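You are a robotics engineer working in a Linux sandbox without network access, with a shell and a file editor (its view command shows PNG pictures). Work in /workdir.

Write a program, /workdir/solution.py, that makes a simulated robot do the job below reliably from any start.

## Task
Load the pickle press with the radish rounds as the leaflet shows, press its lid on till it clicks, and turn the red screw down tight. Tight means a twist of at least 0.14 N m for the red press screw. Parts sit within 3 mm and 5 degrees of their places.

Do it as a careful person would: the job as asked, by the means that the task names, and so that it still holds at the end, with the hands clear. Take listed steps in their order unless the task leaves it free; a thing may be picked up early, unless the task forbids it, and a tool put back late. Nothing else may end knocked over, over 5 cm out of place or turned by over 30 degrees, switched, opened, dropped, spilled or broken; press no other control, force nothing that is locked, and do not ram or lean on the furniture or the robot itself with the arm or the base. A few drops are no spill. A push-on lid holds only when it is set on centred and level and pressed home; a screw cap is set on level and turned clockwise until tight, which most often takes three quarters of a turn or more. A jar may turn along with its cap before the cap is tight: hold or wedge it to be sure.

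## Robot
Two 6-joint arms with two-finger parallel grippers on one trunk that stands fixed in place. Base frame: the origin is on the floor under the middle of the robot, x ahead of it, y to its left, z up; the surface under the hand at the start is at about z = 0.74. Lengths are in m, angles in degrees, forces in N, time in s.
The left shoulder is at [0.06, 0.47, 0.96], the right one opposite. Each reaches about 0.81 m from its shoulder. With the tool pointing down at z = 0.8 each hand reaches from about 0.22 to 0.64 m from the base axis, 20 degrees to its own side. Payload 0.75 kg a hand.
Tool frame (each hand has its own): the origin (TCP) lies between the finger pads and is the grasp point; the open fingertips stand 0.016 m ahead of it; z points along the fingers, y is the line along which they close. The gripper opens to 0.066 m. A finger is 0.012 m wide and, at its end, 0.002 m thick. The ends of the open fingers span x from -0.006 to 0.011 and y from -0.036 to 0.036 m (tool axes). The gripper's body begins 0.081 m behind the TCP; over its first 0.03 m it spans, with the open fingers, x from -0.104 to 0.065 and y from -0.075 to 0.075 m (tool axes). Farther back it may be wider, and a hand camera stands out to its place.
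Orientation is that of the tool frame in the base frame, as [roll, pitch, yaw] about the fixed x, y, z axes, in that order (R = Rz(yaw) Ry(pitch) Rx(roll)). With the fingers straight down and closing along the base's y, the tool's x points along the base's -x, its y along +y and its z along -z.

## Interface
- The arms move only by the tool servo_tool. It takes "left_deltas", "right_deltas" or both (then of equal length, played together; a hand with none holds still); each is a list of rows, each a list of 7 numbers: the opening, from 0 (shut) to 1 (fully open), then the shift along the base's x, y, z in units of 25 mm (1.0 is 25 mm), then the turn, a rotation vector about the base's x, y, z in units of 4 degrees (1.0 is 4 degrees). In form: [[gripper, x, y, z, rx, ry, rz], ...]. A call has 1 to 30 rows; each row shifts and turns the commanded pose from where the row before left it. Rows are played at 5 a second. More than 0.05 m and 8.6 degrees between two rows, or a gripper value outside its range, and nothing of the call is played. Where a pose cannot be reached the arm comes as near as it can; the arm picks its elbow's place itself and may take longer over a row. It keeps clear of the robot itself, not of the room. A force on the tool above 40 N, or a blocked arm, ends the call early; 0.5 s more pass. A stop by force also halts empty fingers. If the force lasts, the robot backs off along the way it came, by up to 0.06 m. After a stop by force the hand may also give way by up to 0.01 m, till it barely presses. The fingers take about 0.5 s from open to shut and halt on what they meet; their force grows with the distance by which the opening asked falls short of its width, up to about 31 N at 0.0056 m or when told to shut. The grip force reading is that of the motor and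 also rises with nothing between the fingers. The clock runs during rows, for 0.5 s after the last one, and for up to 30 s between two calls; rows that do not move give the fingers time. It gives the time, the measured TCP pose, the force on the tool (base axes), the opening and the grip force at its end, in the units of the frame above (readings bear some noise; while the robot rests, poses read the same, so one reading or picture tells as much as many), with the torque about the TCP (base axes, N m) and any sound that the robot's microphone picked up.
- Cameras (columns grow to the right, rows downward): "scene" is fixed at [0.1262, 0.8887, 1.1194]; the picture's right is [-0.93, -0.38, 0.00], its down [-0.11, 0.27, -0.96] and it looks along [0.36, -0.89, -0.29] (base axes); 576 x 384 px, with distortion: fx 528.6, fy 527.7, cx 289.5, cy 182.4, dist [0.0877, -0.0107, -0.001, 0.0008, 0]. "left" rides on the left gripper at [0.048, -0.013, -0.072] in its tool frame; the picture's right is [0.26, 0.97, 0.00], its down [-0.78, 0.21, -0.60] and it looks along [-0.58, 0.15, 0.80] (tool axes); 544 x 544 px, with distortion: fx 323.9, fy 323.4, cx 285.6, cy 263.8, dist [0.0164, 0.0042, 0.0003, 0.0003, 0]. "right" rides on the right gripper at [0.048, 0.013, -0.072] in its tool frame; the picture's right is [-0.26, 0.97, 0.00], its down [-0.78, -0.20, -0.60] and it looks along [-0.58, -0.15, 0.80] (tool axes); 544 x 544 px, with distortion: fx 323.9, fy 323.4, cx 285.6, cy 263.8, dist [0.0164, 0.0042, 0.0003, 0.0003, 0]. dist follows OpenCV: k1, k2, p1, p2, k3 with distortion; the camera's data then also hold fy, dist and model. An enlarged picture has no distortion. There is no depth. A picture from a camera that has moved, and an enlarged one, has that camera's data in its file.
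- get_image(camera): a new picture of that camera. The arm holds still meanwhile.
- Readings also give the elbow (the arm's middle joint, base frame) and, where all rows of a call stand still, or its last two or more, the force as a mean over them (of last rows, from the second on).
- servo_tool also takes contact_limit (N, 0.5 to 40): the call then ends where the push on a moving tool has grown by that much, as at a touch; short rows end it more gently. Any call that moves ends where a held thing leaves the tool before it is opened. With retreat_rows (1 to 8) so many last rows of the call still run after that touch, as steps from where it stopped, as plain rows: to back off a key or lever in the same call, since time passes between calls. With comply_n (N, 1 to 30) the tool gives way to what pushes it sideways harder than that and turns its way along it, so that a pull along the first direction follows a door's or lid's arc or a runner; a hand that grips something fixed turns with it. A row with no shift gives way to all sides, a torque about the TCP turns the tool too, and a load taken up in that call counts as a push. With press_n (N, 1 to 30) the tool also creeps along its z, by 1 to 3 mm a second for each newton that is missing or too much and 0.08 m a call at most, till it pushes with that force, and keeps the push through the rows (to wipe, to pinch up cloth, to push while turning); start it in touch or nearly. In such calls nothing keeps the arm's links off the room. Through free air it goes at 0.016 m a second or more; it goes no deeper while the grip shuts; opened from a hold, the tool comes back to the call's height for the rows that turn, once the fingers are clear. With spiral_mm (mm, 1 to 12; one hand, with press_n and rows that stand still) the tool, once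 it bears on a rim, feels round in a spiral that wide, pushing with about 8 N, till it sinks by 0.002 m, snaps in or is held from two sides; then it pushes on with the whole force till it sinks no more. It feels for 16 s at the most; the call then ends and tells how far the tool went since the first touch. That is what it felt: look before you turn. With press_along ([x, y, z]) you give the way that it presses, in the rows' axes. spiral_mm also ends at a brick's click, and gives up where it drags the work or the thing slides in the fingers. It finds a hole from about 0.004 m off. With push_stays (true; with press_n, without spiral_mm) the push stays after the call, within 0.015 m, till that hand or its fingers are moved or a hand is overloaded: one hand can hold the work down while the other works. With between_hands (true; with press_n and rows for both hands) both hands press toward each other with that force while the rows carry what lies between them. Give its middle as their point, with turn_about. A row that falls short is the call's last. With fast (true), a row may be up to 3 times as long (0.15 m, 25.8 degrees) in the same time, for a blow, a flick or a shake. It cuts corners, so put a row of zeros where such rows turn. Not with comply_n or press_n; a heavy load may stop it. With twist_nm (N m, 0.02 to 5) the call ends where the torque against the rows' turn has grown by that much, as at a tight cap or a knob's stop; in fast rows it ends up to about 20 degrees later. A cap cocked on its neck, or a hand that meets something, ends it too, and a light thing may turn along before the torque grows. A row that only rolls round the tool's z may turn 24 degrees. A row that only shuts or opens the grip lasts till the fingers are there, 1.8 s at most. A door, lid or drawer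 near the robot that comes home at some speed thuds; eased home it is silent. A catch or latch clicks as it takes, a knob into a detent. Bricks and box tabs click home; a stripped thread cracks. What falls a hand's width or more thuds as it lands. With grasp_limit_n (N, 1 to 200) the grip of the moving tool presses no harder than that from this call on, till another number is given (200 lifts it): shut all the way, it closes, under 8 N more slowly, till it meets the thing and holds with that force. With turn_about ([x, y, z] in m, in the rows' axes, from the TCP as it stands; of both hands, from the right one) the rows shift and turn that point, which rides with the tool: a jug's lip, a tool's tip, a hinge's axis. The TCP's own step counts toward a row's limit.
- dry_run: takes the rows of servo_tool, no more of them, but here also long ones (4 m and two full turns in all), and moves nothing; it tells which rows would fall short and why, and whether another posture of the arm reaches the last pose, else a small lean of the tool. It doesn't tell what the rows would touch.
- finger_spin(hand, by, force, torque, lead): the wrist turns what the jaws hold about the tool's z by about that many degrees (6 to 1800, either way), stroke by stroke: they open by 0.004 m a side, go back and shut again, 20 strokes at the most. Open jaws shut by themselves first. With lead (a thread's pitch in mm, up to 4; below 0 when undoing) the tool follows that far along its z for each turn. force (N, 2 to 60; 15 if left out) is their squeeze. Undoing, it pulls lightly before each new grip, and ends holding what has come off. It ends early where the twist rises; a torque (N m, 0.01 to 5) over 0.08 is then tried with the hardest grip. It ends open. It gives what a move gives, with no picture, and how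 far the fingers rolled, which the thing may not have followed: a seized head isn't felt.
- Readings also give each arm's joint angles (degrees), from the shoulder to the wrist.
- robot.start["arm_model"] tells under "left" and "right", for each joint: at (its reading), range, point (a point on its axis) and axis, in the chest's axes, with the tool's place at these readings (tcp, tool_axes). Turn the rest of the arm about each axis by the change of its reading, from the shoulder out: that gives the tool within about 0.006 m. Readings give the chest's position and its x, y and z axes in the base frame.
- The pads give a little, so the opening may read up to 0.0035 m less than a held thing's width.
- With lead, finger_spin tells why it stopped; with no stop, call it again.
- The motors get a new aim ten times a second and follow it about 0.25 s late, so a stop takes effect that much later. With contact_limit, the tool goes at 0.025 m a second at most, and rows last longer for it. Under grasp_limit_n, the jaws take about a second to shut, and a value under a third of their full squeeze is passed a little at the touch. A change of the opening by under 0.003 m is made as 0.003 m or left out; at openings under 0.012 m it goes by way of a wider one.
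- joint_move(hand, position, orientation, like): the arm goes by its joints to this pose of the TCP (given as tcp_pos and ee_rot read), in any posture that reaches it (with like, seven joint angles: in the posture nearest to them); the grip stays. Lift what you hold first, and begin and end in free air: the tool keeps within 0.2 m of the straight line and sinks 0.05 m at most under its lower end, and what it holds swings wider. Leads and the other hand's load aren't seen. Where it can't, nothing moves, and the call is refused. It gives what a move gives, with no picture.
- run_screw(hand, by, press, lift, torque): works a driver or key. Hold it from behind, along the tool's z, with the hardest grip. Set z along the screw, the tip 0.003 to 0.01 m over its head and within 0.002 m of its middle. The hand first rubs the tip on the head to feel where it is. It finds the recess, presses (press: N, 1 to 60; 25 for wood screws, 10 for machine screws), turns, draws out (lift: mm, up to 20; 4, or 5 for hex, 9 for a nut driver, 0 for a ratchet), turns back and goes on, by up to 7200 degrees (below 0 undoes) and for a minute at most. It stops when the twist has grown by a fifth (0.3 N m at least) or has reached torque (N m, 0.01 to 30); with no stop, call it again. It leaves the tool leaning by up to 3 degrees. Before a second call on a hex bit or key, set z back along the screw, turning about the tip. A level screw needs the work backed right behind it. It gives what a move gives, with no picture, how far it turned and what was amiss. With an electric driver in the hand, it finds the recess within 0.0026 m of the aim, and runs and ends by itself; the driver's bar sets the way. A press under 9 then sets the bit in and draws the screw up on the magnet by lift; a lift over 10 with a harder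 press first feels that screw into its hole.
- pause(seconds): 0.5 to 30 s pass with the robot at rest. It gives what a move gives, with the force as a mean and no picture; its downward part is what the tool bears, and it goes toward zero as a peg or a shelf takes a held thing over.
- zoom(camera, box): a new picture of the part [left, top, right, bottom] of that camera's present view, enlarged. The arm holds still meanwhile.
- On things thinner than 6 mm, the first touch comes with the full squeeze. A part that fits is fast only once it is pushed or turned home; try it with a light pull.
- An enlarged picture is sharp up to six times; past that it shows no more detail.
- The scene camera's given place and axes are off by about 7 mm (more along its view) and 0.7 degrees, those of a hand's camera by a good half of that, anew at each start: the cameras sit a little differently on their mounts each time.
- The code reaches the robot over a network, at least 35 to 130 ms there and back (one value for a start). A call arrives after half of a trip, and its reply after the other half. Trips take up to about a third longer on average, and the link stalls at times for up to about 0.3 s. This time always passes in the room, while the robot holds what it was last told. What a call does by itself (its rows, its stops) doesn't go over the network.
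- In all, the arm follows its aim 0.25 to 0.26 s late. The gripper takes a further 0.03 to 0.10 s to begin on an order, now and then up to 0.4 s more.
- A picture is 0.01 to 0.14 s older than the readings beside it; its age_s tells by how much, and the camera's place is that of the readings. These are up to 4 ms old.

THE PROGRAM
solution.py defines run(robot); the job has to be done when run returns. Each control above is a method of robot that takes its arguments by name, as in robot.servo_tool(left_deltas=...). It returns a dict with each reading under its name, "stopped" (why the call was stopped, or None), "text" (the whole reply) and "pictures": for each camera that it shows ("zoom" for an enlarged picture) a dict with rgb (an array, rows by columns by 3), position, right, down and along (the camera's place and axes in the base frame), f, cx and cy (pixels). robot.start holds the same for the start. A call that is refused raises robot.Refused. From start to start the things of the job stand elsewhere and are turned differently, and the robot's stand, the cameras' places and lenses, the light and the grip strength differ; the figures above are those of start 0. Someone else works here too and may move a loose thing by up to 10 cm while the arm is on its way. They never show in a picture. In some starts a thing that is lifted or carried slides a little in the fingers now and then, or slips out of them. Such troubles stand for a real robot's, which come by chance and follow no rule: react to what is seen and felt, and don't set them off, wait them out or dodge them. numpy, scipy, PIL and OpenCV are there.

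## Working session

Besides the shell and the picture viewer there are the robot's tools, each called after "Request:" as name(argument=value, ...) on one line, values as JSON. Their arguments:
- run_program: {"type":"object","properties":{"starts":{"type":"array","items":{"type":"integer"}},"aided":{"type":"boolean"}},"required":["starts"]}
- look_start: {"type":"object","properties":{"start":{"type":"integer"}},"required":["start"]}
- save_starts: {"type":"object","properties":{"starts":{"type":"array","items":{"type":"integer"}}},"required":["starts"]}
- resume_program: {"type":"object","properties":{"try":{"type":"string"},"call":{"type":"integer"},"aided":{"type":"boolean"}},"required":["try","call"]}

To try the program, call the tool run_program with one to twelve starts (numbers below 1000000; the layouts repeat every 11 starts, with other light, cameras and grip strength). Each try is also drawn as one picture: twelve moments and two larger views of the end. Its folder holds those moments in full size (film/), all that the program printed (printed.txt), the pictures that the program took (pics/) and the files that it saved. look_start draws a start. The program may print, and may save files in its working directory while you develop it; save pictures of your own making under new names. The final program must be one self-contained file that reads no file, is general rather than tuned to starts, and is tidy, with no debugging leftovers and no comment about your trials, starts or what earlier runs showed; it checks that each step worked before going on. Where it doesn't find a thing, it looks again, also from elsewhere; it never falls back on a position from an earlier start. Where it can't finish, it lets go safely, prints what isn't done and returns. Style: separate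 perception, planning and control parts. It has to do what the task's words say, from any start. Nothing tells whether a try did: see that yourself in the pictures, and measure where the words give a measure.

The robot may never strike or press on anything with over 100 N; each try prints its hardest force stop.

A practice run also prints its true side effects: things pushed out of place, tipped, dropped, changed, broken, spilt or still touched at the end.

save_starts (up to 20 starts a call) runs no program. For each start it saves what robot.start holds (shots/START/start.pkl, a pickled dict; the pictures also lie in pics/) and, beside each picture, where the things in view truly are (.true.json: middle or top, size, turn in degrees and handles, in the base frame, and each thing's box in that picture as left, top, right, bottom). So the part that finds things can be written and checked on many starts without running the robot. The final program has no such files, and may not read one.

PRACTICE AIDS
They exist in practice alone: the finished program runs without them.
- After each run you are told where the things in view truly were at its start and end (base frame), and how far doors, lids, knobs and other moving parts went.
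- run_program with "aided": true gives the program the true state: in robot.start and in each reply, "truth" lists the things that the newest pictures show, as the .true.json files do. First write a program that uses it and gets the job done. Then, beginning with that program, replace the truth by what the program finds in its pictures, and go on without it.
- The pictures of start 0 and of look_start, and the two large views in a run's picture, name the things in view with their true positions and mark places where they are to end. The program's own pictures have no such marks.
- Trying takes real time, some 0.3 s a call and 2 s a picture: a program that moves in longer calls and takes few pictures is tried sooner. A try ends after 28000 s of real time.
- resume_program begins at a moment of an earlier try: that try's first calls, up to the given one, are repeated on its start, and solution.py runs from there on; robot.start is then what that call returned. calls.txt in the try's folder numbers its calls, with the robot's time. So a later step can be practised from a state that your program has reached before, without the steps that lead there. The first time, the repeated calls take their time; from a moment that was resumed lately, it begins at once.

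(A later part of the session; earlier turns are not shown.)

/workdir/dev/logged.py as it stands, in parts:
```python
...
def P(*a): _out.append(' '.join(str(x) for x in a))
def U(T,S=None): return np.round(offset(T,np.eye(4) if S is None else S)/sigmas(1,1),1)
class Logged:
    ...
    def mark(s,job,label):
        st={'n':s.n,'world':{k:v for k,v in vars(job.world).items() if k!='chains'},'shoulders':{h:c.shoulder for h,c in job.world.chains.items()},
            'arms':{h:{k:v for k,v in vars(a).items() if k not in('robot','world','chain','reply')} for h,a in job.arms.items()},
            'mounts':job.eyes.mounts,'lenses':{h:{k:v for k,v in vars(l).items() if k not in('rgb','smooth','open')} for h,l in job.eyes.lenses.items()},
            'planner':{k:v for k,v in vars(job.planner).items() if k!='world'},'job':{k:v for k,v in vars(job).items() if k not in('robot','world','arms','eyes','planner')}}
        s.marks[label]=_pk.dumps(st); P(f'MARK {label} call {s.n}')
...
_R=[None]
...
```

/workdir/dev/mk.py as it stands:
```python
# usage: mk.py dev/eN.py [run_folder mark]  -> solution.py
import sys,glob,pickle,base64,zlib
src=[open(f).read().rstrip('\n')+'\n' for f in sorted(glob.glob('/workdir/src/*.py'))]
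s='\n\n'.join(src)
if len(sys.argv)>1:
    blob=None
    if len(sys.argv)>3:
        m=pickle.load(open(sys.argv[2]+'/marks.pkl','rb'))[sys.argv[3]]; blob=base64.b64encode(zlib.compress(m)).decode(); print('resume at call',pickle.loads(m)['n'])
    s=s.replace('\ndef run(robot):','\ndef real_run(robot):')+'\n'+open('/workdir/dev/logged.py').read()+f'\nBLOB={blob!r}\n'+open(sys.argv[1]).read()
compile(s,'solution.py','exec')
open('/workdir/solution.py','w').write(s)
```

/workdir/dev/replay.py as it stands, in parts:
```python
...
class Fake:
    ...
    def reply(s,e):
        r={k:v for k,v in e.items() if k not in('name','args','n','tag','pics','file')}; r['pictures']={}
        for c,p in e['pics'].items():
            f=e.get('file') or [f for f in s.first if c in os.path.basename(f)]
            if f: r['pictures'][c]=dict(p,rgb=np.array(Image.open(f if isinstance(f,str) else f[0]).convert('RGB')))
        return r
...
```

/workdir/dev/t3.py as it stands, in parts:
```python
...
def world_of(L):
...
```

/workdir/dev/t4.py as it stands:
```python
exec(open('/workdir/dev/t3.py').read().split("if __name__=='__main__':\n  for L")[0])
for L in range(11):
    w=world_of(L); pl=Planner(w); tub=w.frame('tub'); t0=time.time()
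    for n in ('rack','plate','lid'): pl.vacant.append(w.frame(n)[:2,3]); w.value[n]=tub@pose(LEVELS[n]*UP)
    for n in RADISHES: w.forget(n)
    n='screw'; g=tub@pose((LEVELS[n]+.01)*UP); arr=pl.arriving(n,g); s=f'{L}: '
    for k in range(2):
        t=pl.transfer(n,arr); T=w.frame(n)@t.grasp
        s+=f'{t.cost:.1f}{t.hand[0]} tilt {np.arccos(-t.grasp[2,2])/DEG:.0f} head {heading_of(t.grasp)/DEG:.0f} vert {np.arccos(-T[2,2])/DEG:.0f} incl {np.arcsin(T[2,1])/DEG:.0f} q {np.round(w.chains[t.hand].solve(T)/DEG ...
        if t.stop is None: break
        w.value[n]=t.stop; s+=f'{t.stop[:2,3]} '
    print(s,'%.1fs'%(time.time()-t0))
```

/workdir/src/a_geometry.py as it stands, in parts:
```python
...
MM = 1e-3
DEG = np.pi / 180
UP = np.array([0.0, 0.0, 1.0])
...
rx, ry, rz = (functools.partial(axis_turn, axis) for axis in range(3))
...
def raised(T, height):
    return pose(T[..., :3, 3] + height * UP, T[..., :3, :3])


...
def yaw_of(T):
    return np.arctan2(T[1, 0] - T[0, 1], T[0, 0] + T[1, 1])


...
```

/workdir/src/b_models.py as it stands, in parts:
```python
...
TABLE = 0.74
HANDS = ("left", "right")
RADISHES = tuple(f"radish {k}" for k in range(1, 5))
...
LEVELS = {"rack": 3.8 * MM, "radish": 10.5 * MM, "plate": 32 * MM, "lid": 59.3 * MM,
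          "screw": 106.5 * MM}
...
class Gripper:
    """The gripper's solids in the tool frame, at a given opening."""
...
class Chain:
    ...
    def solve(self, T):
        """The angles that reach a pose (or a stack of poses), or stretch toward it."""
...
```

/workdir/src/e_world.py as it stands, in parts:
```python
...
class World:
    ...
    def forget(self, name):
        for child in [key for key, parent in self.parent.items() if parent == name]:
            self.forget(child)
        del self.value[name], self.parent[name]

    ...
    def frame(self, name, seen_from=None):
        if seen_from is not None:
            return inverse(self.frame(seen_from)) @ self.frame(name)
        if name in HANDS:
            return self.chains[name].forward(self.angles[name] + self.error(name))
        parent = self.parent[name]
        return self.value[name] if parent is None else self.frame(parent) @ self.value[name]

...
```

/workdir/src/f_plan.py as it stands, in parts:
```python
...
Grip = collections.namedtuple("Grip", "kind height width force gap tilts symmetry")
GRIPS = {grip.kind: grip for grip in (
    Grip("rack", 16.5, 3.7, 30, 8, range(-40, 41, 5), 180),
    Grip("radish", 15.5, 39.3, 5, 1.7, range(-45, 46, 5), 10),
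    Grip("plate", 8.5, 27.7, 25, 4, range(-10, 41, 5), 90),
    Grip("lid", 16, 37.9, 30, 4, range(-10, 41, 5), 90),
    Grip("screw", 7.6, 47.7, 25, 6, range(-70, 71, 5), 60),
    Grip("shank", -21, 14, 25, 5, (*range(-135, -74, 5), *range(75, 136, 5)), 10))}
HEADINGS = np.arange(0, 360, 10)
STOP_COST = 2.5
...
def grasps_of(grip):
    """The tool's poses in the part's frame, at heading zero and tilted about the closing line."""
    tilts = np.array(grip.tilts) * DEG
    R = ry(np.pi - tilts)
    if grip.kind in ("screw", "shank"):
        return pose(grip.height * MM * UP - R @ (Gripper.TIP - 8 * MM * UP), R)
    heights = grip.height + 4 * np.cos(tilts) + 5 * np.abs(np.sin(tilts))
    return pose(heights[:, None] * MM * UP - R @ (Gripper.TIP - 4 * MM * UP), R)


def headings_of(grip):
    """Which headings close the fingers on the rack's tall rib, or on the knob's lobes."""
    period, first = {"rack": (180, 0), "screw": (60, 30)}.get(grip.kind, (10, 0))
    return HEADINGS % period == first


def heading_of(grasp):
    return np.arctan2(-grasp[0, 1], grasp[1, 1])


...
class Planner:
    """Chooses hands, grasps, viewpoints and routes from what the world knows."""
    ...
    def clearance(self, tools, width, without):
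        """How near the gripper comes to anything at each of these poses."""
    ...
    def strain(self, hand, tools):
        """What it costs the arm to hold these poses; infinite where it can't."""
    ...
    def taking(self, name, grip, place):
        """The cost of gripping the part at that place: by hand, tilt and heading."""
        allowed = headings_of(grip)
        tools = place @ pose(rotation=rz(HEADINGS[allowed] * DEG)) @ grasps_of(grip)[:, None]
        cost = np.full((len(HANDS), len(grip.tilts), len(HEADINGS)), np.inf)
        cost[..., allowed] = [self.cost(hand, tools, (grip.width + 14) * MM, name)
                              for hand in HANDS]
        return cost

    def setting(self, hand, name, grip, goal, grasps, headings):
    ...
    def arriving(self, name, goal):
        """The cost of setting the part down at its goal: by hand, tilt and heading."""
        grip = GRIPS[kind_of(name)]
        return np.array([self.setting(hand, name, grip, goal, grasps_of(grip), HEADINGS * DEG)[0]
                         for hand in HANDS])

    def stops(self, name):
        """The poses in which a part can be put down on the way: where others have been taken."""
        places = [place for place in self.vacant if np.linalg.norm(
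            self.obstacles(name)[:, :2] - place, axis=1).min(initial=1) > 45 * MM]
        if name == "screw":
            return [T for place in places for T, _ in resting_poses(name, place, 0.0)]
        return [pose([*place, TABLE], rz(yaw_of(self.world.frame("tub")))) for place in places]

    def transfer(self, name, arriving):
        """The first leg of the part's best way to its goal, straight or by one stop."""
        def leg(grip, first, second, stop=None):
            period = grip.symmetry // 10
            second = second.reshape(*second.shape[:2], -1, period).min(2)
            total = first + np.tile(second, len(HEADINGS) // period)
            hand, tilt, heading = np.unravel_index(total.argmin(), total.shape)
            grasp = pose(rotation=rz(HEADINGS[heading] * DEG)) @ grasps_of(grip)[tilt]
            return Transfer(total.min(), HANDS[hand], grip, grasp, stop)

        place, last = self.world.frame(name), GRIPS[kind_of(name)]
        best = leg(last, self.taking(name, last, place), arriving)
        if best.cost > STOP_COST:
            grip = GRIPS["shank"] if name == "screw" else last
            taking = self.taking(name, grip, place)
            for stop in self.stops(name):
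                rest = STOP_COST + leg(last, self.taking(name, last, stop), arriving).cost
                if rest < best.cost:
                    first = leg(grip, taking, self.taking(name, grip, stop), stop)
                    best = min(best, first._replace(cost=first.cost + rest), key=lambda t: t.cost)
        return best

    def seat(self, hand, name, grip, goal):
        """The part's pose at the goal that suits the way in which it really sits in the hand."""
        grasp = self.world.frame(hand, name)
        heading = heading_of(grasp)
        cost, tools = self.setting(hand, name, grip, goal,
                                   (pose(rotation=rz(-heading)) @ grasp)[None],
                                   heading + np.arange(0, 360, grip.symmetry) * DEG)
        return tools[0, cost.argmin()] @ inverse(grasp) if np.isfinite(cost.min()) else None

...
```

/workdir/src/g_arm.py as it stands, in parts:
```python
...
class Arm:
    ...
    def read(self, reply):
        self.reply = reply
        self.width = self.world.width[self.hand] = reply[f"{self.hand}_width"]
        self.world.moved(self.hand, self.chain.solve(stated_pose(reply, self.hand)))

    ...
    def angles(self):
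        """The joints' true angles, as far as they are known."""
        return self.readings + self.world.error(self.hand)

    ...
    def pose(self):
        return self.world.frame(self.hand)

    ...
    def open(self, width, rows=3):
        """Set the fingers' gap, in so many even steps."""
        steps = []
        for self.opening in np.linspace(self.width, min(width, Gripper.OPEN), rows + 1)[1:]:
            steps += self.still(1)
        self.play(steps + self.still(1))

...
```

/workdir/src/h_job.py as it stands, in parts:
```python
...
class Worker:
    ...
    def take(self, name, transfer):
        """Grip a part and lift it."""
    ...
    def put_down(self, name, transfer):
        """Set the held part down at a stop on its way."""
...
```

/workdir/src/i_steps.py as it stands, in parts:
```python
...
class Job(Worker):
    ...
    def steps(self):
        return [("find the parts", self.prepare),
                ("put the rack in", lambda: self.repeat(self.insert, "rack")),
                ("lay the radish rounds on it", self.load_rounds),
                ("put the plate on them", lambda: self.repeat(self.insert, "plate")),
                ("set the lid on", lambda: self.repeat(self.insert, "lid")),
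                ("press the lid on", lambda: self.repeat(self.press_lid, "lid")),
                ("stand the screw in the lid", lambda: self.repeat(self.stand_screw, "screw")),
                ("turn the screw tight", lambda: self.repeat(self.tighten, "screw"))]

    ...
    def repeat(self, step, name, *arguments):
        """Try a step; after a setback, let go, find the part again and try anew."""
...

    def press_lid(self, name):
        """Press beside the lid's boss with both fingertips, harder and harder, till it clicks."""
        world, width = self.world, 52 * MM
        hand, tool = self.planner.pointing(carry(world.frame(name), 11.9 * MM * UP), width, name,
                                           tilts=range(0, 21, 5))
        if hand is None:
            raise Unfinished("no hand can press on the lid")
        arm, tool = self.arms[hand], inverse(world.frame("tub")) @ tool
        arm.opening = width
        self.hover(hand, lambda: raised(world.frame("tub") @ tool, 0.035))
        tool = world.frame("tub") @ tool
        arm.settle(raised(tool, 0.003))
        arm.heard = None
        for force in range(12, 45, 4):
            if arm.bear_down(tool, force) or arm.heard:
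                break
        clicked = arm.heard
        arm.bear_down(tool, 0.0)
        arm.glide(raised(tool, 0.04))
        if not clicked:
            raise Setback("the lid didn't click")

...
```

View /workdir/tmp/m.png

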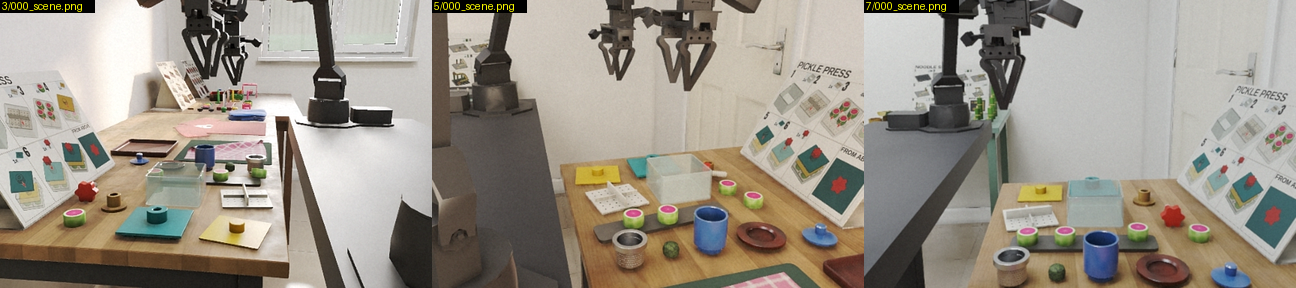

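```bash
cd /workdir && export OMP_NUM_THREADS=1; python3 - <<'E'
def sub(p,a,b,n=1):
    s=open(p).read(); assert a in s,(p,a); open(p,'w').write(s.replace(a,b,n))
p='src/f_plan.py'
sub(p,'''    Grip("shank", -21, 14, 25, 5, (*range(-135, -74, 5), *range(75, 136, 5)), 10))}''','''    Grip("shank", -21, 14, 25, 5, (*range(-130, -69, 5), *range(70, 131, 5)), 60),
    Grip("faces", 7.6, 15.25, 25, 5, (*range(-105, -74, 5), *range(75, 106, 5)), 60))}''')
sub(p,'''    if grip.kind in ("screw", "shank"):''','''    if grip.kind == "faces":
        R = R @ rz(np.pi / 2)
        return pose(grip.height * MM * UP - R @ (Gripper.TIP + 10 * MM * UP), R)
    if grip.kind in ("screw", "shank"):''')
a=open(p).read(); i=a.index('def headings_of'); j=a.index('def heading_of')
a=a[:i]+'''def headings_of(grip):
    """The cost of each heading: the fingers close on the rack's tall rib, and best on lobes."""
    if grip.kind == "rack":
        return np.where(HEADINGS % 180, np.inf, 0.0)
    return 1.5 * (HEADINGS % 60 != 30) * (grip.kind == "screw")


'''+a[j:]; open(p,'w').write(a)
sub(p,'''        allowed = headings_of(grip)
''','''        allowed = np.isfinite(headings_of(grip))
''')
sub(p,'''                              for hand in HANDS]
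        return cost
''','''                              for hand in HANDS]
        return cost + headings_of(grip)
''')
sub(p,'''        if best.cost > STOP_COST:
            grip = GRIPS["shank"] if name == "screw" else last
            taking = self.taking(name, grip, place)
            for stop in self.stops(name):
                rest = STOP_COST + leg(last, self.taking(name, last, stop), arriving).cost
                if rest < best.cost:
                    first = leg(grip, taking, self.taking(name, grip, stop), stop)
                    best = min(best, first._replace(cost=first.cost + rest), key=lambda t: t.cost)
        return best
''','''        if best.cost < STOP_COST:
            return best
        grips = [last] + [GRIPS["shank"], GRIPS["faces"]] * (name == "screw")
        takings = [self.taking(name, grip, place) for grip in grips]
        for stop in self.stops(name):
            rest = STOP_COST + leg(last, self.taking(name, last, stop), arriving).cost
            for grip, taking in zip(grips, takings):
                if rest + taking.min() < best.cost:
                    first = leg(grip, taking, self.taking(name, grip, stop), stop)
                    best = min(best, first._replace(cost=first.cost + rest), key=lambda t: t.cost)
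        return best
''')
E
sed -i 's/(LEVELS\[n\]+.01)/LEVELS[n]/; s/s+=f.{t.cost:.1f}{t.hand\[0\]} tilt/s+=f'"'"'{t.cost:.1f}{t.hand[0]} {t.grip.kind} tilt/; s/ q {np.round(w.chains\[t.hand\].solve(T)\/DEG)}//' dev/t4.py; python3 dev/t4.py
cat > dev/t6.py <<'E'
exec(open('/workdir/dev/t3.py').read().split("if __name__=='__main__':\n  for L")[0])
rng=np.random.default_rng(1); out=[]
for k in range(66):
    L=k%11; w=world_of(L); pl=Planner(w); tub=w.frame('tub')
    for n in ('rack','plate','lid'): pl.vacant.append(w.frame(n)[:2,3]); w.value[n]=tub@pose(LEVELS[n]*UP)
    for n in RADISHES: w.forget(n)
    while 1:
        c=w.frame('screw')[:2,3]+rng.uniform(-.06,.06,2)
        if c[0]<.65 and np.abs(c-tub[:2,3]).max()>.1: break
    w.value['screw']=pose([*c,TABLE+.021],rz(rng.uniform(0,7))@rx(np.pi/2))
    t=pl.transfer('screw',pl.arriving('screw',tub@pose(LEVELS['screw']*UP))); out.append(t.cost)
    if t.cost>15: print(L,c,w.frame('screw')[:2,2],t.cost)
print(np.round(np.sort(out)))
E
python3 dev/t6.py
```

```text
0: 6.0l shank tilt 90 head -90 vert 0 incl -0 | [0.31 0.1 ] 3.4l screw tilt 45 head -90 vert 45 incl -0 |  2.5s
1: 6.7r faces tilt 90 head 38 vert 20 incl 0 | [0.28 0.12] 3.3l screw tilt 45 head -90 vert 45 incl -0 |  1.9s
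2: 3.4r screw tilt 50 head 90 vert 40 incl 0 |  0.7s
3: 7.5l faces tilt 80 head 150 vert 31 incl -9 | [0.3 0.2] 3.4l screw tilt 45 head -90 vert 45 incl -0 |  1.6s
4: 3.4r screw tilt 50 head 90 vert 40 incl 0 |  0.7s
5: infl screw tilt 70 head -0 vert 90 incl 90 |  0.8s
6: 5.8r shank tilt 90 head 90 vert 0 incl 0 | [ 0.3  -0.04] 3.3l screw tilt 45 head -90 vert 45 incl -0 |  1.8s
7: 5.1r screw tilt 50 head 100 vert 41 incl -10 |  0.7s
8: 3.5l screw tilt 55 head 90 vert 35 incl 0 |  0.6s
9: 6.5l shank tilt 80 head 80 vert 14 incl 10 | [0.31 0.18] 3.5l screw tilt 45 head -90 vert 45 incl -0 |  2.3s
10: 5.9l shank tilt 90 head -90 vert 0 incl -0 | [0.31 0.11] 3.4l screw tilt 45 head -90 vert 45 incl -0 |  1.9s
[ 3.  3.  3.  3.  3.  3.  3.  4.  4.  4.  4.  4.  4.  5.  5.  5.  6.  6.  6.  6.  6.  6.  6.  6.  6.  6.  6.  6.  6.  6.  6.  6.  6.  6.  6.  6.  6.  6.  6.  6.  6.  6.  7.  7.  7.  7.  7.  7.  7.
  7.  7.  7.  7.  7.  7.  7.  7.  7.  8.  8.  8.  8.  9.  9. 13. 14.]
```

```bash
cd /workdir && export OMP_NUM_THREADS=1; cat > dev/t5.py <<'E'
exec(open('/workdir/dev/t3.py').read().split("if __name__=='__main__':\n  for L")[0])
L=5
for lid in (1,0):
    w=world_of(L); pl=Planner(w); tub=w.frame('tub')
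    for n in ('rack','plate','lid')[:2+lid]: pl.vacant.append(w.frame(n)[:2,3]); w.value[n]=tub@pose(LEVELS[n]*UP)
    for n in RADISHES: w.forget(n)
    S=w.frame('screw'); print(S[:3,3]*1000,S[:3,2],tub[:3,3]*1000,yaw_of(tub)/DEG)
    for kind in ('screw','shank','faces'):
        g=GRIPS[kind]; tools=(S@pose(rotation=rz(HEADINGS*DEG))@grasps_of(g)[:,None])
        for h in HANDS:
            st_=pl.strain(h,tools); s2=pl.strain(h,raised(tools,.08)); ok=np.isfinite(st_)
            if not ok.any(): continue
            room=np.full(ok.shape,-99.); room[ok]=pl.clearance(tools[ok],(g.width+14)*MM,'screw')/MM
            for k in np.argsort(-room.ravel())[:3]:
                i,j=np.unravel_index(k,room.shape); T=tools[i,j]
                print(kind,h,g.tilts[i],HEADINGS[j],'room %.1f strain %.1f %.1f'%(room[i,j],st_[i,j],s2[i,j]),T[:3,2],(w.chains[h].solve(T)/DEG).round())
E
python3 dev/t5.py
```

```text
[547.2  -22.51 761.  ] [-0.86  0.52  0.  ] [453. -55. 740.] -90.0
screw left 55 300 room -7.0 strain 4.3 inf [ 0.28 -0.65 -0.71] [ -40.   60.   60.  -47.   26. -162.]
screw left -55 120 room -7.0 strain 2.5 1.9 [ 0.28 -0.65 -0.71] [-40.  60.  59. -45.  26.  16.]
screw left -60 120 room -7.1 strain 1.5 1.4 [ 0.21 -0.63 -0.75] [-39.  63.  52. -38.  35.  10.]
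screw right 60 250 room -15.0 strain 1.0 1.0 [ 0.58 -0.   -0.81] [ 52.  65.  46. -36.  52. -74.]
screw right -55 70 room -15.1 strain 1.6 1.5 [ 0.64 -0.06 -0.77] [ 53.  66.  45. -42.  54. 111.]
screw right -50 60 room -15.1 strain 2.8 2.5 [ 0.75 -0.   -0.66] [ 54.  62.  57. -59.  45. 134.]
shank right -105 50 room 1.1 strain 1.5 1.5 [ 0.1   0.67 -0.74] [31. 64. 50. 46. 46. 30.]
shank right 105 230 room 0.5 strain 2.8 2.5 [ 0.1   0.67 -0.74] [  32.   63.   51.   46.   45. -150.]
shank right 100 240 room -2.7 strain 1.6 1.5 [ 0.1   0.51 -0.85] [  35.   66.   42.   27.   52. -130.]
faces right -100 40 room -5.6 strain 2.8 2.6 [ 0.24  0.74 -0.63] [34. 54. 75. 77. 30. 87.]
faces right -95 50 room -5.9 strain 2.5 2.2 [ 0.26  0.59 -0.76] [ 37.  53.  70.  44.  28. 122.]
faces right 85 240 room -6.0 strain 0.9 0.8 [ 0.33  0.38 -0.86] [ 42.  54.  62.   6.  34. -20.]
[547.2  -22.51 761.  ] [-0.86  0.52  0.  ] [453. -55. 740.] -90.0
screw left 50 270 room -4.1 strain 3.2 2.7 [ 0.55 -0.33 -0.77] [-49.  60.  58.  27.  26. 142.]
screw left -45 90 room -4.7 strain 3.4 2.4 [ 0.61 -0.36 -0.71] [-49.  59.  62.  40.  20. -51.]
screw left 55 270 room -4.7 strain 2.5 2.5 [ 0.49 -0.3  -0.82] [-49.  62.  51.  18.  34. 151.]
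screw right 70 250 room -7.3 strain 0.7 0.7 [ 0.46  0.1  -0.88] [ 48.  63.  46. -21.  50. -86.]
screw right -70 70 room -7.3 strain 0.8 0.7 [ 0.46  0.1  -0.88] [ 48.  63.  46. -21.  50.  93.]
screw right -65 70 room -7.3 strain 1.0 0.9 [ 0.52  0.05 -0.85] [ 50.  63.  47. -29.  50. 100.]
shank right -105 50 room 5.9 strain 1.5 1.5 [ 0.1   0.67 -0.74] [31. 64. 50. 46. 46. 30.]
shank right 105 230 room 1.7 strain 2.8 2.5 [ 0.1   0.67 -0.74] [  32.   63.   51.   46.   45. -150.]
shank right 100 240 room 1.0 strain 1.6 1.5 [ 0.1   0.51 -0.85] [  35.   66.   42.   27.   52. -130.]
faces right 75 240 room -2.2 strain 1.3 0.9 [ 0.47  0.28 -0.84] [ 46.  53.  65. -16.  31.   3.]
faces right -95 40 room -3.3 strain 3.7 3.3 [ 0.32  0.7  -0.64] [36. 52. 79. 82. 23. 83.]
faces right -90 50 room -4.2 strain 3.5 2.8 [ 0.33  0.55 -0.77] [ 39.  51.  73.  37.  22. 129.]
```

```bash
cd /workdir && export OMP_NUM_THREADS=1; python3 - <<'E'
def sub(p,a,b,n=1):
    s=open(p).read(); assert a in s,(p,a); open(p,'w').write(s.replace(a,b,n))
sub('src/f_plan.py','''    def seat(self''','''    def early_transfer(self):
        """The screw's way to a stop, if the lid on the tub would make it much harder."""
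        world, lid = self.world, self.world.value["lid"]
        goal = raised(world.frame("tub"), LEVELS["screw"])
        now = self.transfer("screw", self.arriving("screw", goal))
        world.value["lid"] = raised(world.frame("tub"), LEVELS["lid"])
        later = self.transfer("screw", self.arriving("screw", goal))
        world.value["lid"] = lid
        return now if now.stop is not None and now.cost + 2 < later.cost else None

    def seat(self''')
sub('src/i_steps.py','''                ("set the lid on"''','''                ("see that the screw stays in reach", lambda: self.repeat(self.lay_out, "screw")),
                ("set the lid on"''')
sub('src/i_steps.py','''    def press_lid(self''','''    def lay_out(self, name):
        transfer = self.planner.early_transfer()
        if transfer:
            self.take(name, transfer)
            self.put_down(name, transfer)

    def press_lid(self''')
E
cat > dev/full.py <<'E'
import builtins as _bi
def print(*a): P('PRINT',*a); _bi.print(*a)
def _wrap(cls,name,after=None,before=None):
    f=getattr(cls,name)
    def g(self,*a,**k):
        if before: before(self,*a,**k)
        r=f(self,*a,**k)
        if after: after(self,r,*a,**k)
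        return r
    setattr(cls,name,g)
def _n(): return f'[{_R[0].n}]'
_wrap(Worker,'take',before=lambda s,n,t:P(_n(),'TAKE',n,'%.1f'%t.cost,t.hand,t.grip.kind,'head',round(heading_of(t.grasp)/DEG),'vert',round(np.arccos(-(s.world.frame(n)@t.grasp)[2,2])/DEG),'stop' if t.stop is not None else ''),
      after=lambda s,r,n,t:P(_n(),'  took',s.arms[t.hand].width,U(s.world.frame(t.hand,n),t.grasp)))
for _m in('relocate','relocate_tub','drag','put_down','survey','let_go'): _wrap(Worker if hasattr(Worker,_m) else Job,_m,before=lambda s,*a,_m=_m:P(_n(),_m.upper(),*[x for x in a if isinstance(x,str)]))
_wrap(Job,'follows',after=lambda s,r,arm,t,sl:P(_n(),'  follows',r,U(arm.pose,t)))
_wrap(Job,'rests',after=lambda s,r,n,seat,*a:P(_n(),'  rests',r,U(s.world.frame(n,'tub'),seat)))
_wrap(Worker,'inspect',after=lambda s,r,h,names:P(_n(),'  inspect',r,[U(s.world.frame(n,'tub')) for n in names]))
_wrap(Arm,'roll',after=lambda s,r,a,st,**k:k and P(_n(),'  roll',round(a/DEG),round(s.angles[5]/DEG),r,s.reply[s.hand+'_wrist_torque'][2],s.reply[s.hand+'_force'],'z %.1f'%(s.world.frame('screw','tub')[2,3]/MM),'tub',U(s.world.frame('tub'))[[0,1,5]]))
_wrap(Arm,'bear_down',after=lambda s,r,t,f:f and P(_n(),'  bear',f,r,s.reply[s.hand+'_force'],U(s.pose,t)[:3]))
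_wrap(Job,'repeat',before=lambda s,step,n,*a:_R[0].mark(s,f'{step.__name__} {n}'))
def experiment(R):
    try: real_run(R)
    finally: P('END',R.n)
E
python3 dev/mk.py dev/full.py
```

```text
(no output)
```

Request:
run_program(starts=[0,5,3,7])

```text
start 0: the program ran to its end; ended at 1564 s after 705 calls; force stops 0; side effects: none; picture: runs/027_start0/film.png
truly, at the start (base frame, m): pickle press tub middle [0.442, 0.082, 0.773], turned -90.0 degrees; drain rack middle [0.31, 0.095, 0.753], turned -88.0 degrees; pressure plate middle [0.314, 0.222, 0.751], turned -88.0 degrees; radish round middle [0.35, -0.068, 0.755], turned -105.0 degrees; radish round middle [0.576, 0.023, 0.751], turned 79.0 degrees; radish round middle [0.408, -0.05, 0.759], turned -90.0 degrees; radish round middle [0.58, -0.048, 0.751], turned 79.0 degrees; pickle press lid middle [0.455, 0.261, 0.757], turned -86.0 degrees; red press screw middle [0.598, 0.239, 0.761], turned 84.0 degrees; steel tea infuser middle [0.283, -0.13, 0.762], turned -90.0 degrees; tea ball middle [0.353, -0.13, 0.751], turned -90.0 degrees; radish dish middle [0.395, -0.025, 0.744], turned -90.0 degrees; blue guest cup middle [0.423, -0.13, 0.773], turned -90.0 degrees; wooden saucer middle [0.523, -0.13, 0.746], turned -90.0 degrees; screw holder middle [0.565, 0.17, 0.755], turned -90.0 degrees; pink napkin middle [0.367, -0.33, 0.746], its own corners [[0.253, -0.239, 0.744], [0.266, -0.483, 0.753], [0.369, -0.256, 0.745], [0.502, -0.224, 0.744]], 66% lying open
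truly, at the end (base frame, m): pickle press tub middle [0.436, 0.05, 0.777], turned 26.0 degrees; drain rack middle [0.437, 0.049, 0.761], turned 26.0 degrees; pressure plate middle [0.437, 0.051, 0.787], turned 26.0 degrees; radish round middle [0.402, 0.066, 0.765], turned 36.0 degrees; radish round middle [0.425, 0.015, 0.768], turned 101.0 degrees; radish round middle [0.45, 0.089, 0.763], turned -163.0 degrees; pickle press lid middle [0.436, 0.053, 0.821], turned -64.0 degrees; red press screw middle [0.436, 0.053, 0.827], turned 104.0 degrees; pink napkin middle [0.367, -0.33, 0.746], its own corners [[0.253, -0.239, 0.744], [0.266, -0.483, 0.753], [0.369, -0.256, 0.745], [0.502, -0.224, 0.744]], 66% lying open; steel tea infuser middle [0.283, -0.13, 0.762], turned -90.0 degrees; tea ball middle [0.353, -0.13, 0.751], turned -90.0 degrees; blue guest cup middle [0.423, -0.13, 0.773], turned -90.0 degrees
the radish 1 is still off its place; trying again
the radish 3 is not where it was; trying again
the screw or the lid is not where it was; trying again
the screw or the lid is not where it was; trying again
the screw or the lid is not where it was; trying again
the screw or the lid is not where it was; trying again
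the screw or the lid is not where it was; trying again
the screw or the lid is not where it was; trying again
Stopped: too much went wrong with the screw. Not done: turn the screw tight.

start 5: the program ran to its end; ended at 797 s after 396 calls; force stops 0; side effects: none; picture: runs/027_start5/film.png
truly, at the start (base frame, m): pickle press tub middle [0.453, -0.055, 0.773], turned -90.0 degrees; drain rack middle [0.312, -0.057, 0.753], turned -80.0 degrees; pressure plate middle [0.297, 0.082, 0.751], turned -99.0 degrees; radish round middle [0.317, -0.179, 0.759], turned 179.0 degrees; radish round middle [0.383, -0.182, 0.759], turned -9.0 degrees; radish round middle [0.56, -0.09, 0.751], turned 122.0 degrees; radish round middle [0.582, -0.16, 0.751], turned 82.0 degrees; pickle press lid middle [0.442, 0.088, 0.757], turned -92.0 degrees; red press screw middle [0.558, -0.029, 0.761], turned -121.0 degrees; blue guest cup middle [0.423, -0.28, 0.773], turned -90.0 degrees; tea ball middle [0.353, -0.28, 0.751], turned -90.0 degrees; steel tea infuser middle [0.283, -0.28, 0.762], turned -90.0 degrees; radish dish middle [0.378, -0.178, 0.744], turned -84.0 degrees; wooden saucer middle [0.523, -0.28, 0.746], turned -90.0 degrees; screw holder middle [0.565, 0.02, 0.755], turned -90.0 degrees; pink napkin middle [0.367, -0.48, 0.746], its own corners [[0.253, -0.389, 0.744], [0.266, -0.633, 0.753], [0.369, -0.406, 0.745], [0.502, -0.374, 0.744]], 66% lying open
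truly, at the end (base frame, m): pickle press tub middle [0.45, -0.054, 0.773], turned -90.0 degrees; drain rack middle [0.451, -0.053, 0.756], turned -90.0 degrees; pressure plate middle [0.45, -0.054, 0.783], turned -180.0 degrees; radish round middle [0.422, -0.028, 0.761], turned 177.0 degrees; radish round middle [0.48, -0.027, 0.761], turned -106.0 degrees; radish round middle [0.479, -0.081, 0.761], turned 112.0 degrees; radish round middle [0.423, -0.082, 0.761], turned 35.0 degrees; pickle press lid middle [0.45, -0.054, 0.816], turned 180.0 degrees; red press screw middle [0.32, 0.099, 0.755], turned -60.0 degrees; steel tea infuser middle [0.283, -0.28, 0.762], turned -90.0 degrees; pink napkin middle [0.367, -0.48, 0.746], its own corners [[0.253, -0.389, 0.744], [0.266, -0.633, 0.753], [0.369, -0.406, 0.745], [0.502, -0.374, 0.744]], 66% lying open; tea ball middle [0.353, -0.28, 0.751], turned -90.0 degrees; blue guest cup middle [0.423, -0.28, 0.773], turned -90.0 degrees; radish dish middle [0.378, -0.178, 0.744], turned -84.0 degrees; wooden saucer middle [0.523, -0.28, 0.746], turned -90.0 degrees
the radish 1 is still off its place; trying again
the screw is not where it was; trying again
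Stopped: can't find the screw. Not done: stand the screw in the lid; turn the screw tight.

start 3: the program ran to its end; ended at 1374 s after 597 calls; force stops 0; side effects: none; picture: runs/027_start3/film.png
truly, at the start (base frame, m): pickle press tub middle [0.449, 0.043, 0.773], turned -88.0 degrees; drain rack middle [0.298, 0.035, 0.753], turned -81.0 degrees; pressure plate middle [0.304, 0.199, 0.751], turned 167.0 degrees; radish round middle [0.273, -0.114, 0.757], turned 139.0 degrees; radish round middle [0.367, -0.078, 0.759], turned -88.0 degrees; radish round middle [0.529, -0.056, 0.759], turned 107.0 degrees; radish round middle [0.608, 0.203, 0.751], turned -8.0 degrees; pickle press lid middle [0.453, 0.193, 0.757], turned -90.0 degrees; red press screw middle [0.638, 0.069, 0.761], turned -177.0 degrees; steel tea infuser middle [0.283, -0.18, 0.762], turned -90.0 degrees; tea ball middle [0.353, -0.18, 0.751], turned -90.0 degrees; blue guest cup middle [0.423, -0.18, 0.773], turned -90.0 degrees; radish dish middle [0.401, -0.077, 0.744], turned -88.0 degrees; wooden saucer middle [0.523, -0.18, 0.746], turned -90.0 degrees; pink napkin middle [0.367, -0.38, 0.746], its own corners [[0.253, -0.289, 0.744], [0.266, -0.533, 0.753], [0.369, -0.306, 0.745], [0.502, -0.274, 0.744]], 66% lying open; screw holder middle [0.565, 0.12, 0.755], turned -90.0 degrees
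truly, at the end (base frame, m): pickle press tub middle [0.436, 0.031, 0.773], turned -168.0 degrees; drain rack middle [0.437, 0.03, 0.756], turned -168.0 degrees; pressure plate middle [0.436, 0.032, 0.783], turned 101.0 degrees; radish round middle [0.404, 0.052, 0.761], turned -16.0 degrees; radish round middle [0.458, 0.061, 0.761], turned 126.0 degrees; radish round middle [0.469, 0.006, 0.761], turned -46.0 degrees; radish round middle [0.416, -0.004, 0.761], turned -59.0 degrees; pickle press lid middle [0.436, 0.031, 0.816], turned -168.0 degrees; red press screw middle [0.436, 0.031, 0.823], turned -31.0 degrees; pink napkin middle [0.367, -0.38, 0.746], its own corners [[0.253, -0.289, 0.744], [0.266, -0.533, 0.753], [0.369, -0.306, 0.745], [0.502, -0.274, 0.744]], 66% lying open; steel tea infuser middle [0.283, -0.18, 0.762], turned -90.0 degrees; tea ball middle [0.353, -0.18, 0.751], turned -90.0 degrees; blue guest cup middle [0.423, -0.18, 0.773], turned -90.0 degrees; wooden saucer middle [0.523, -0.18, 0.746], turned -90.0 degrees; radish dish middle [0.401, -0.077, 0.744], turned -88.0 degrees
the radish 3 is still off its place; trying again
the left arm was stopped: stopped in row 7 (left hand): the held thing left the tool; the commanded pose is now the measured one; trying again
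the radish 1 slipped out of the fingers; trying again
the screw or the lid is not where it was; trying again
the screw or the lid is not where it was; trying again
the fingers didn't close on the screw's knob; trying again
Stopped: no hand can turn the screw. Not done: turn the screw tight.

start 7: the program ran to its end; ended at 1159 s after 525 calls; force stops 0; side effects: none; picture: runs/027_start7/film.png
truly, at the start (base frame, m): pickle press tub middle [0.49, -0.1, 0.773], turned -6.0 degrees; drain rack middle [0.349, -0.101, 0.753], turned 11.0 degrees; pressure plate middle [0.37, 0.044, 0.751], turned -92.0 degrees; radish round middle [0.352, -0.22, 0.759], turned -94.0 degrees; radish round middle [0.421, -0.225, 0.759], turned -94.0 degrees; radish round middle [0.676, -0.217, 0.751], turned 157.0 degrees; radish round middle [0.558, -0.22, 0.759], turned -1.0 degrees; pickle press lid middle [0.5, 0.053, 0.757], turned -89.0 degrees; red press screw middle [0.645, -0.137, 0.761], turned -4.0 degrees; steel tea infuser middle [0.333, -0.33, 0.762], turned -90.0 degrees; tea ball middle [0.403, -0.33, 0.751], turned -90.0 degrees; blue guest cup middle [0.473, -0.33, 0.773], turned -90.0 degrees; radish dish middle [0.455, -0.228, 0.744], turned -94.0 degrees; pink napkin middle [0.417, -0.53, 0.746], its own corners [[0.303, -0.439, 0.744], [0.316, -0.683, 0.753], [0.419, -0.456, 0.745], [0.552, -0.424, 0.744]], 66% lying open; wooden saucer middle [0.573, -0.33, 0.746], turned -90.0 degrees; blue cup lid middle [0.67, -0.36, 0.755], turned -90.0 degrees
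truly, at the end (base frame, m): pickle press tub middle [0.486, -0.102, 0.773], turned -6.0 degrees; drain rack middle [0.487, -0.101, 0.756], turned -6.0 degrees; pressure plate middle [0.487, -0.101, 0.783], turned 175.0 degrees; radish round middle [0.511, -0.131, 0.761], turned -8.0 degrees; radish round middle [0.517, -0.077, 0.761], turned -96.0 degrees; radish round middle [0.462, -0.072, 0.761], turned -152.0 degrees; radish round middle [0.457, -0.128, 0.761], turned 22.0 degrees; pickle press lid middle [0.486, -0.102, 0.816], turned -5.0 degrees; red press screw middle [0.36, 0.084, 0.755], turned 11.0 degrees; steel tea infuser middle [0.333, -0.33, 0.762], turned -90.0 degrees; tea ball middle [0.403, -0.33, 0.751], turned -90.0 degrees; pink napkin middle [0.417, -0.53, 0.746], its own corners [[0.303, -0.439, 0.744], [0.316, -0.683, 0.753], [0.419, -0.456, 0.745], [0.552, -0.424, 0.744]], 66% lying open; blue guest cup middle [0.473, -0.33, 0.773], turned -90.0 degrees; radish dish middle [0.455, -0.228, 0.744], turned -94.0 degrees; wooden saucer middle [0.573, -0.33, 0.746], turned -90.0 degrees
the radish 4 is still off its place; trying again
the radish 4 is still off its place; trying again
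the screw is not where it was; trying again
the screw is not where it was; trying again
the screw is not where it was; trying again
the screw is not where it was; trying again
the screw is not where it was; trying again
the screw is not where it was; trying again
Stopped: can't find the screw. Not done: stand the screw in the lid; turn the screw tight.
```

```bash
cd /workdir
grep -v "sees" runs/027_start0/out.txt | cut -c1-170 | awk 'NR<=95'
```

```text
[4] SURVEY
MARK insert rack call 17
[17] TAKE rack 0.0 left rack head 180 vert 0 
[27]   took 0.003 [-1.1 -0.  -1.   0.1 -0.2 -0.1]
[38]   follows False [ 1.5 -3.1  8.6 -1.  -0.4  0. ]
[50]   follows True [-1.4 -0.9  2.4 -0.1  0.1 -0.1]
[52]   rests True [-0.1 -0.9  0.6  0.   0.   0.2]
[58]   inspect {'rack': True} [array([ 0.2, -0.4,  4.1, -0.4, -0.2, 90.1])]
[58]   rests True [ 0.2 -0.4  0.3 -0.1 -0.4  0.1]
MARK lay_round radish 4 call 58
[58] TAKE radish 4 5.9 right radish head 40 vert 26 stop
[67]   took 0.0383 [-0.3 -0.3 -0.2 -0.3 -0.3  0.5]
[67] PUT_DOWN radish 4
[73] TAKE radish 4 2.2 left radish head 0 vert 4 
[83]   took 0.038 [-0.4  0.2 -0.6 -0.  -0.   0.3]
[97]   inspect {'radish 4': True} [array([ 29.9, -25.4,  10.4,  -0.4,  -0.6,  -0. ])]
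[97] DRAG radish 4
[101]   bear 4.0 None [1.2, -0.2, 3.7] [ 1.2 -0.9  2.7]
[114]   inspect {'radish 4': True} [array([ 28. , -26.5,  10.2,  -0.5,  -0.6,   0. ])]
[114] DRAG radish 4
[118]   bear 4.0 None [-9.0, 9.5, 5.6] [ 0.1 -0.5  3.2]
[131]   inspect {'radish 4': True} [array([ 29.4, -28.4,  10.1,  -0.5,  -0.6,   0. ])]
MARK lay_round radish 2 call 131
[131] TAKE radish 2 5.0 left radish head 160 vert 31 
[140]   took 0.038 [-0.3  0.1 -1.1  0.1  0.3 -0.5]
[153]   inspect {'radish 2': True} [array([-26.4, -28.7,  10.5,  -1.8,  -0.8,  -0. ])]
MARK lay_round radish 1 call 153
[153] TAKE radish 1 3.2 left radish head -60 vert 10 
[163]   took 0.0383 [ 0.1  0.3  0.7 -0.7 -0.1  0.5]
[181]   inspect {'radish 1': True} [array([-28.1,  25.2,  10.5,  -0.1,  -0.6,   0. ])]
[181] DRAG radish 1
[185]   bear 4.0 None [3.6, -3.0, 1.7] [ 0.3 -1.4  1.7]
[192]   inspect {'radish 1': True} [array([-28.3,  25.3,  10.5,  -0.3,  -0.9,   0. ])]
[192] DRAG radish 1
[196]   bear 4.0 None [-1.1, 1.5, 2.3] [-0.9 -2.1  1.3]
[203]   inspect {'radish 1': True} [array([-28.1,  25.2,  10.5,  -0.3,  -0.9,   0. ])]
[203] DRAG radish 1
[207]   bear 4.0 None [2.1, -1.8, 2.3] [ 0.9 -2.5  2.8]
[214]   inspect {'radish 1': True} [array([-28.7,  25.9,  10.4,  -0.4,  -0.9,   0. ])]
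[214] DRAG radish 1
[218]   bear 4.0 None [-4.3, 4.3, 2.6] [-0.1 -1.   0.9]
PRINT the radish 1 is still off its place; trying again
[226] LET_GO
[231]   inspect {'radish 1': True} [array([-28.6,  25.9,  10.3,  -0.3,  -0.9,   0. ])]
[231] DRAG radish 1
[235]   bear 4.0 None [1.7, -0.8, 2.5] [ 1.8 -3.   2.7]
[242]   inspect {'radish 1': True} [array([-28.5,  25.8,  10.3,  -0.3,  -0.9,   0. ])]
[242] DRAG radish 1
[246]   bear 4.0 None [0.4, -0.9, 3.2] [ 1.8 -2.4  3. ]
[259]   inspect {'radish 1': True} [array([-27.5,  25.5,  10.1,  -0.2,  -0.8,   0. ])]
[259] DRAG radish 1
[263]   bear 4.0 None [-0.3, 0.1, 2.0] [ 0.7 -2.3  1.8]
[272]   inspect {'radish 1': True} [array([-28. ,  27.4,  10.1,  -0.2,  -0.8,   0. ])]
MARK lay_round radish 3 call 272
[272] TAKE radish 3 3.0 left radish head -70 vert 9 
PRINT the radish 3 is not where it was; trying again
[274] LET_GO
[276] RELOCATE radish 3
[279] TAKE radish 3 2.9 left radish head -60 vert 15 
[291]   took 0.0383 [ 0.8 -0.8 -1.2 -0.3 -0.4  0.1]
[309]   inspect {'radish 3': True} [array([27.8, 27.4, 10.4,  0.3, -0.5, -0. ])]
MARK insert plate call 309
[309] TAKE plate 0.0 left plate head -50 vert 0 
[318]   took 0.0267 [ 1.6 -1.6 -0.6  0.2 -0.1 -0.1]
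[327]   follows True [-0.1  0.6 -0.3 -0.1  0.2 -0.1]
[329]   rests True [ 1.6  0.5 -0.2 -0.7 -0.1  0.3]
[335]   inspect {'plate': True} [array([ 1.4, -0.3, 31.1,  0.1, -0.4,  0.3])]
[335]   rests True [ 1.4 -0.3 -0.9  0.1 -0.4  0.3]
MARK lay_out screw call 335
MARK insert lid call 335
[335] TAKE lid 0.0 left lid head 0 vert 0 
[344]   took 0.037 [ 0.5  0.3 -1.   0.2 -0.1 -0.2]
[354]   follows True [-1.   0.7  1.7  0.1  0.  -0.3]
[356]   rests True [-0.2  0.5  1.5  0.2  0.1 -0. ]
[362]   inspect {'lid': True} [array([ -0.1,   0.4,  60. ,   0.2,  -0. , -90. ])]
[362]   rests True [-0.1  0.4  0.7  0.1 -0.1 -0. ]
MARK press_lid lid call 362
[366]   bear 12 None [-4.0, 3.7, 11.4] [ 0.5 -1.2  0.7]
[367]   bear 16 None [-5.2, 6.2, 15.6] [ 0.6 -1.1  0.5]
  [368] servo_tool {'heard': 'snap'}
[368]   bear 20 None [-0.2, -0.5, 17.1] [ 0.7 -1.2 -0.2]
MARK stand_screw screw call 370
[370] TAKE screw 5.9 left shank head -90 vert 0 stop
[379]   took 0.0125 [ 0.3 -0.4  1.1 -0.7  1.1  1.9]
[379] PUT_DOWN screw
[386] TAKE screw 3.5 left screw head -90 vert 45 
[395]   took 0.0465 [ 0.2  0.3  1.3 -0.6 -0.3  0.4]
[405]   follows True [-1.   0.3  0.4  0.2 -0.2 -0.2]
[407]   rests True [-0.6  0.1  1.3  0.3 -0.  -0.3]
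[413]   inspect {'screw': True} [array([ -0.6,   0.3, 107.5,  -0.1,   0.3,   0.3])]
MARK tighten screw call 413
[421]   bear 20.0 None [-2.7, 3.3, 19.0] [-0.1  2.1 -1.5]
[423]   roll 289 155 None 0.17 [-5.2, 3.1, 17.6] z 107.6 tub [442.5  93.2  -0.5]
[435]   bear 20.0 None [-3.4, 5.0, 18.8] [ 0.8 -0.7 -0.4]
[437]   roll 300 154 None 0.1 [5.2, -4.0, 18.8] z 106.2 tub [441.2  93.8  -0.5]
```

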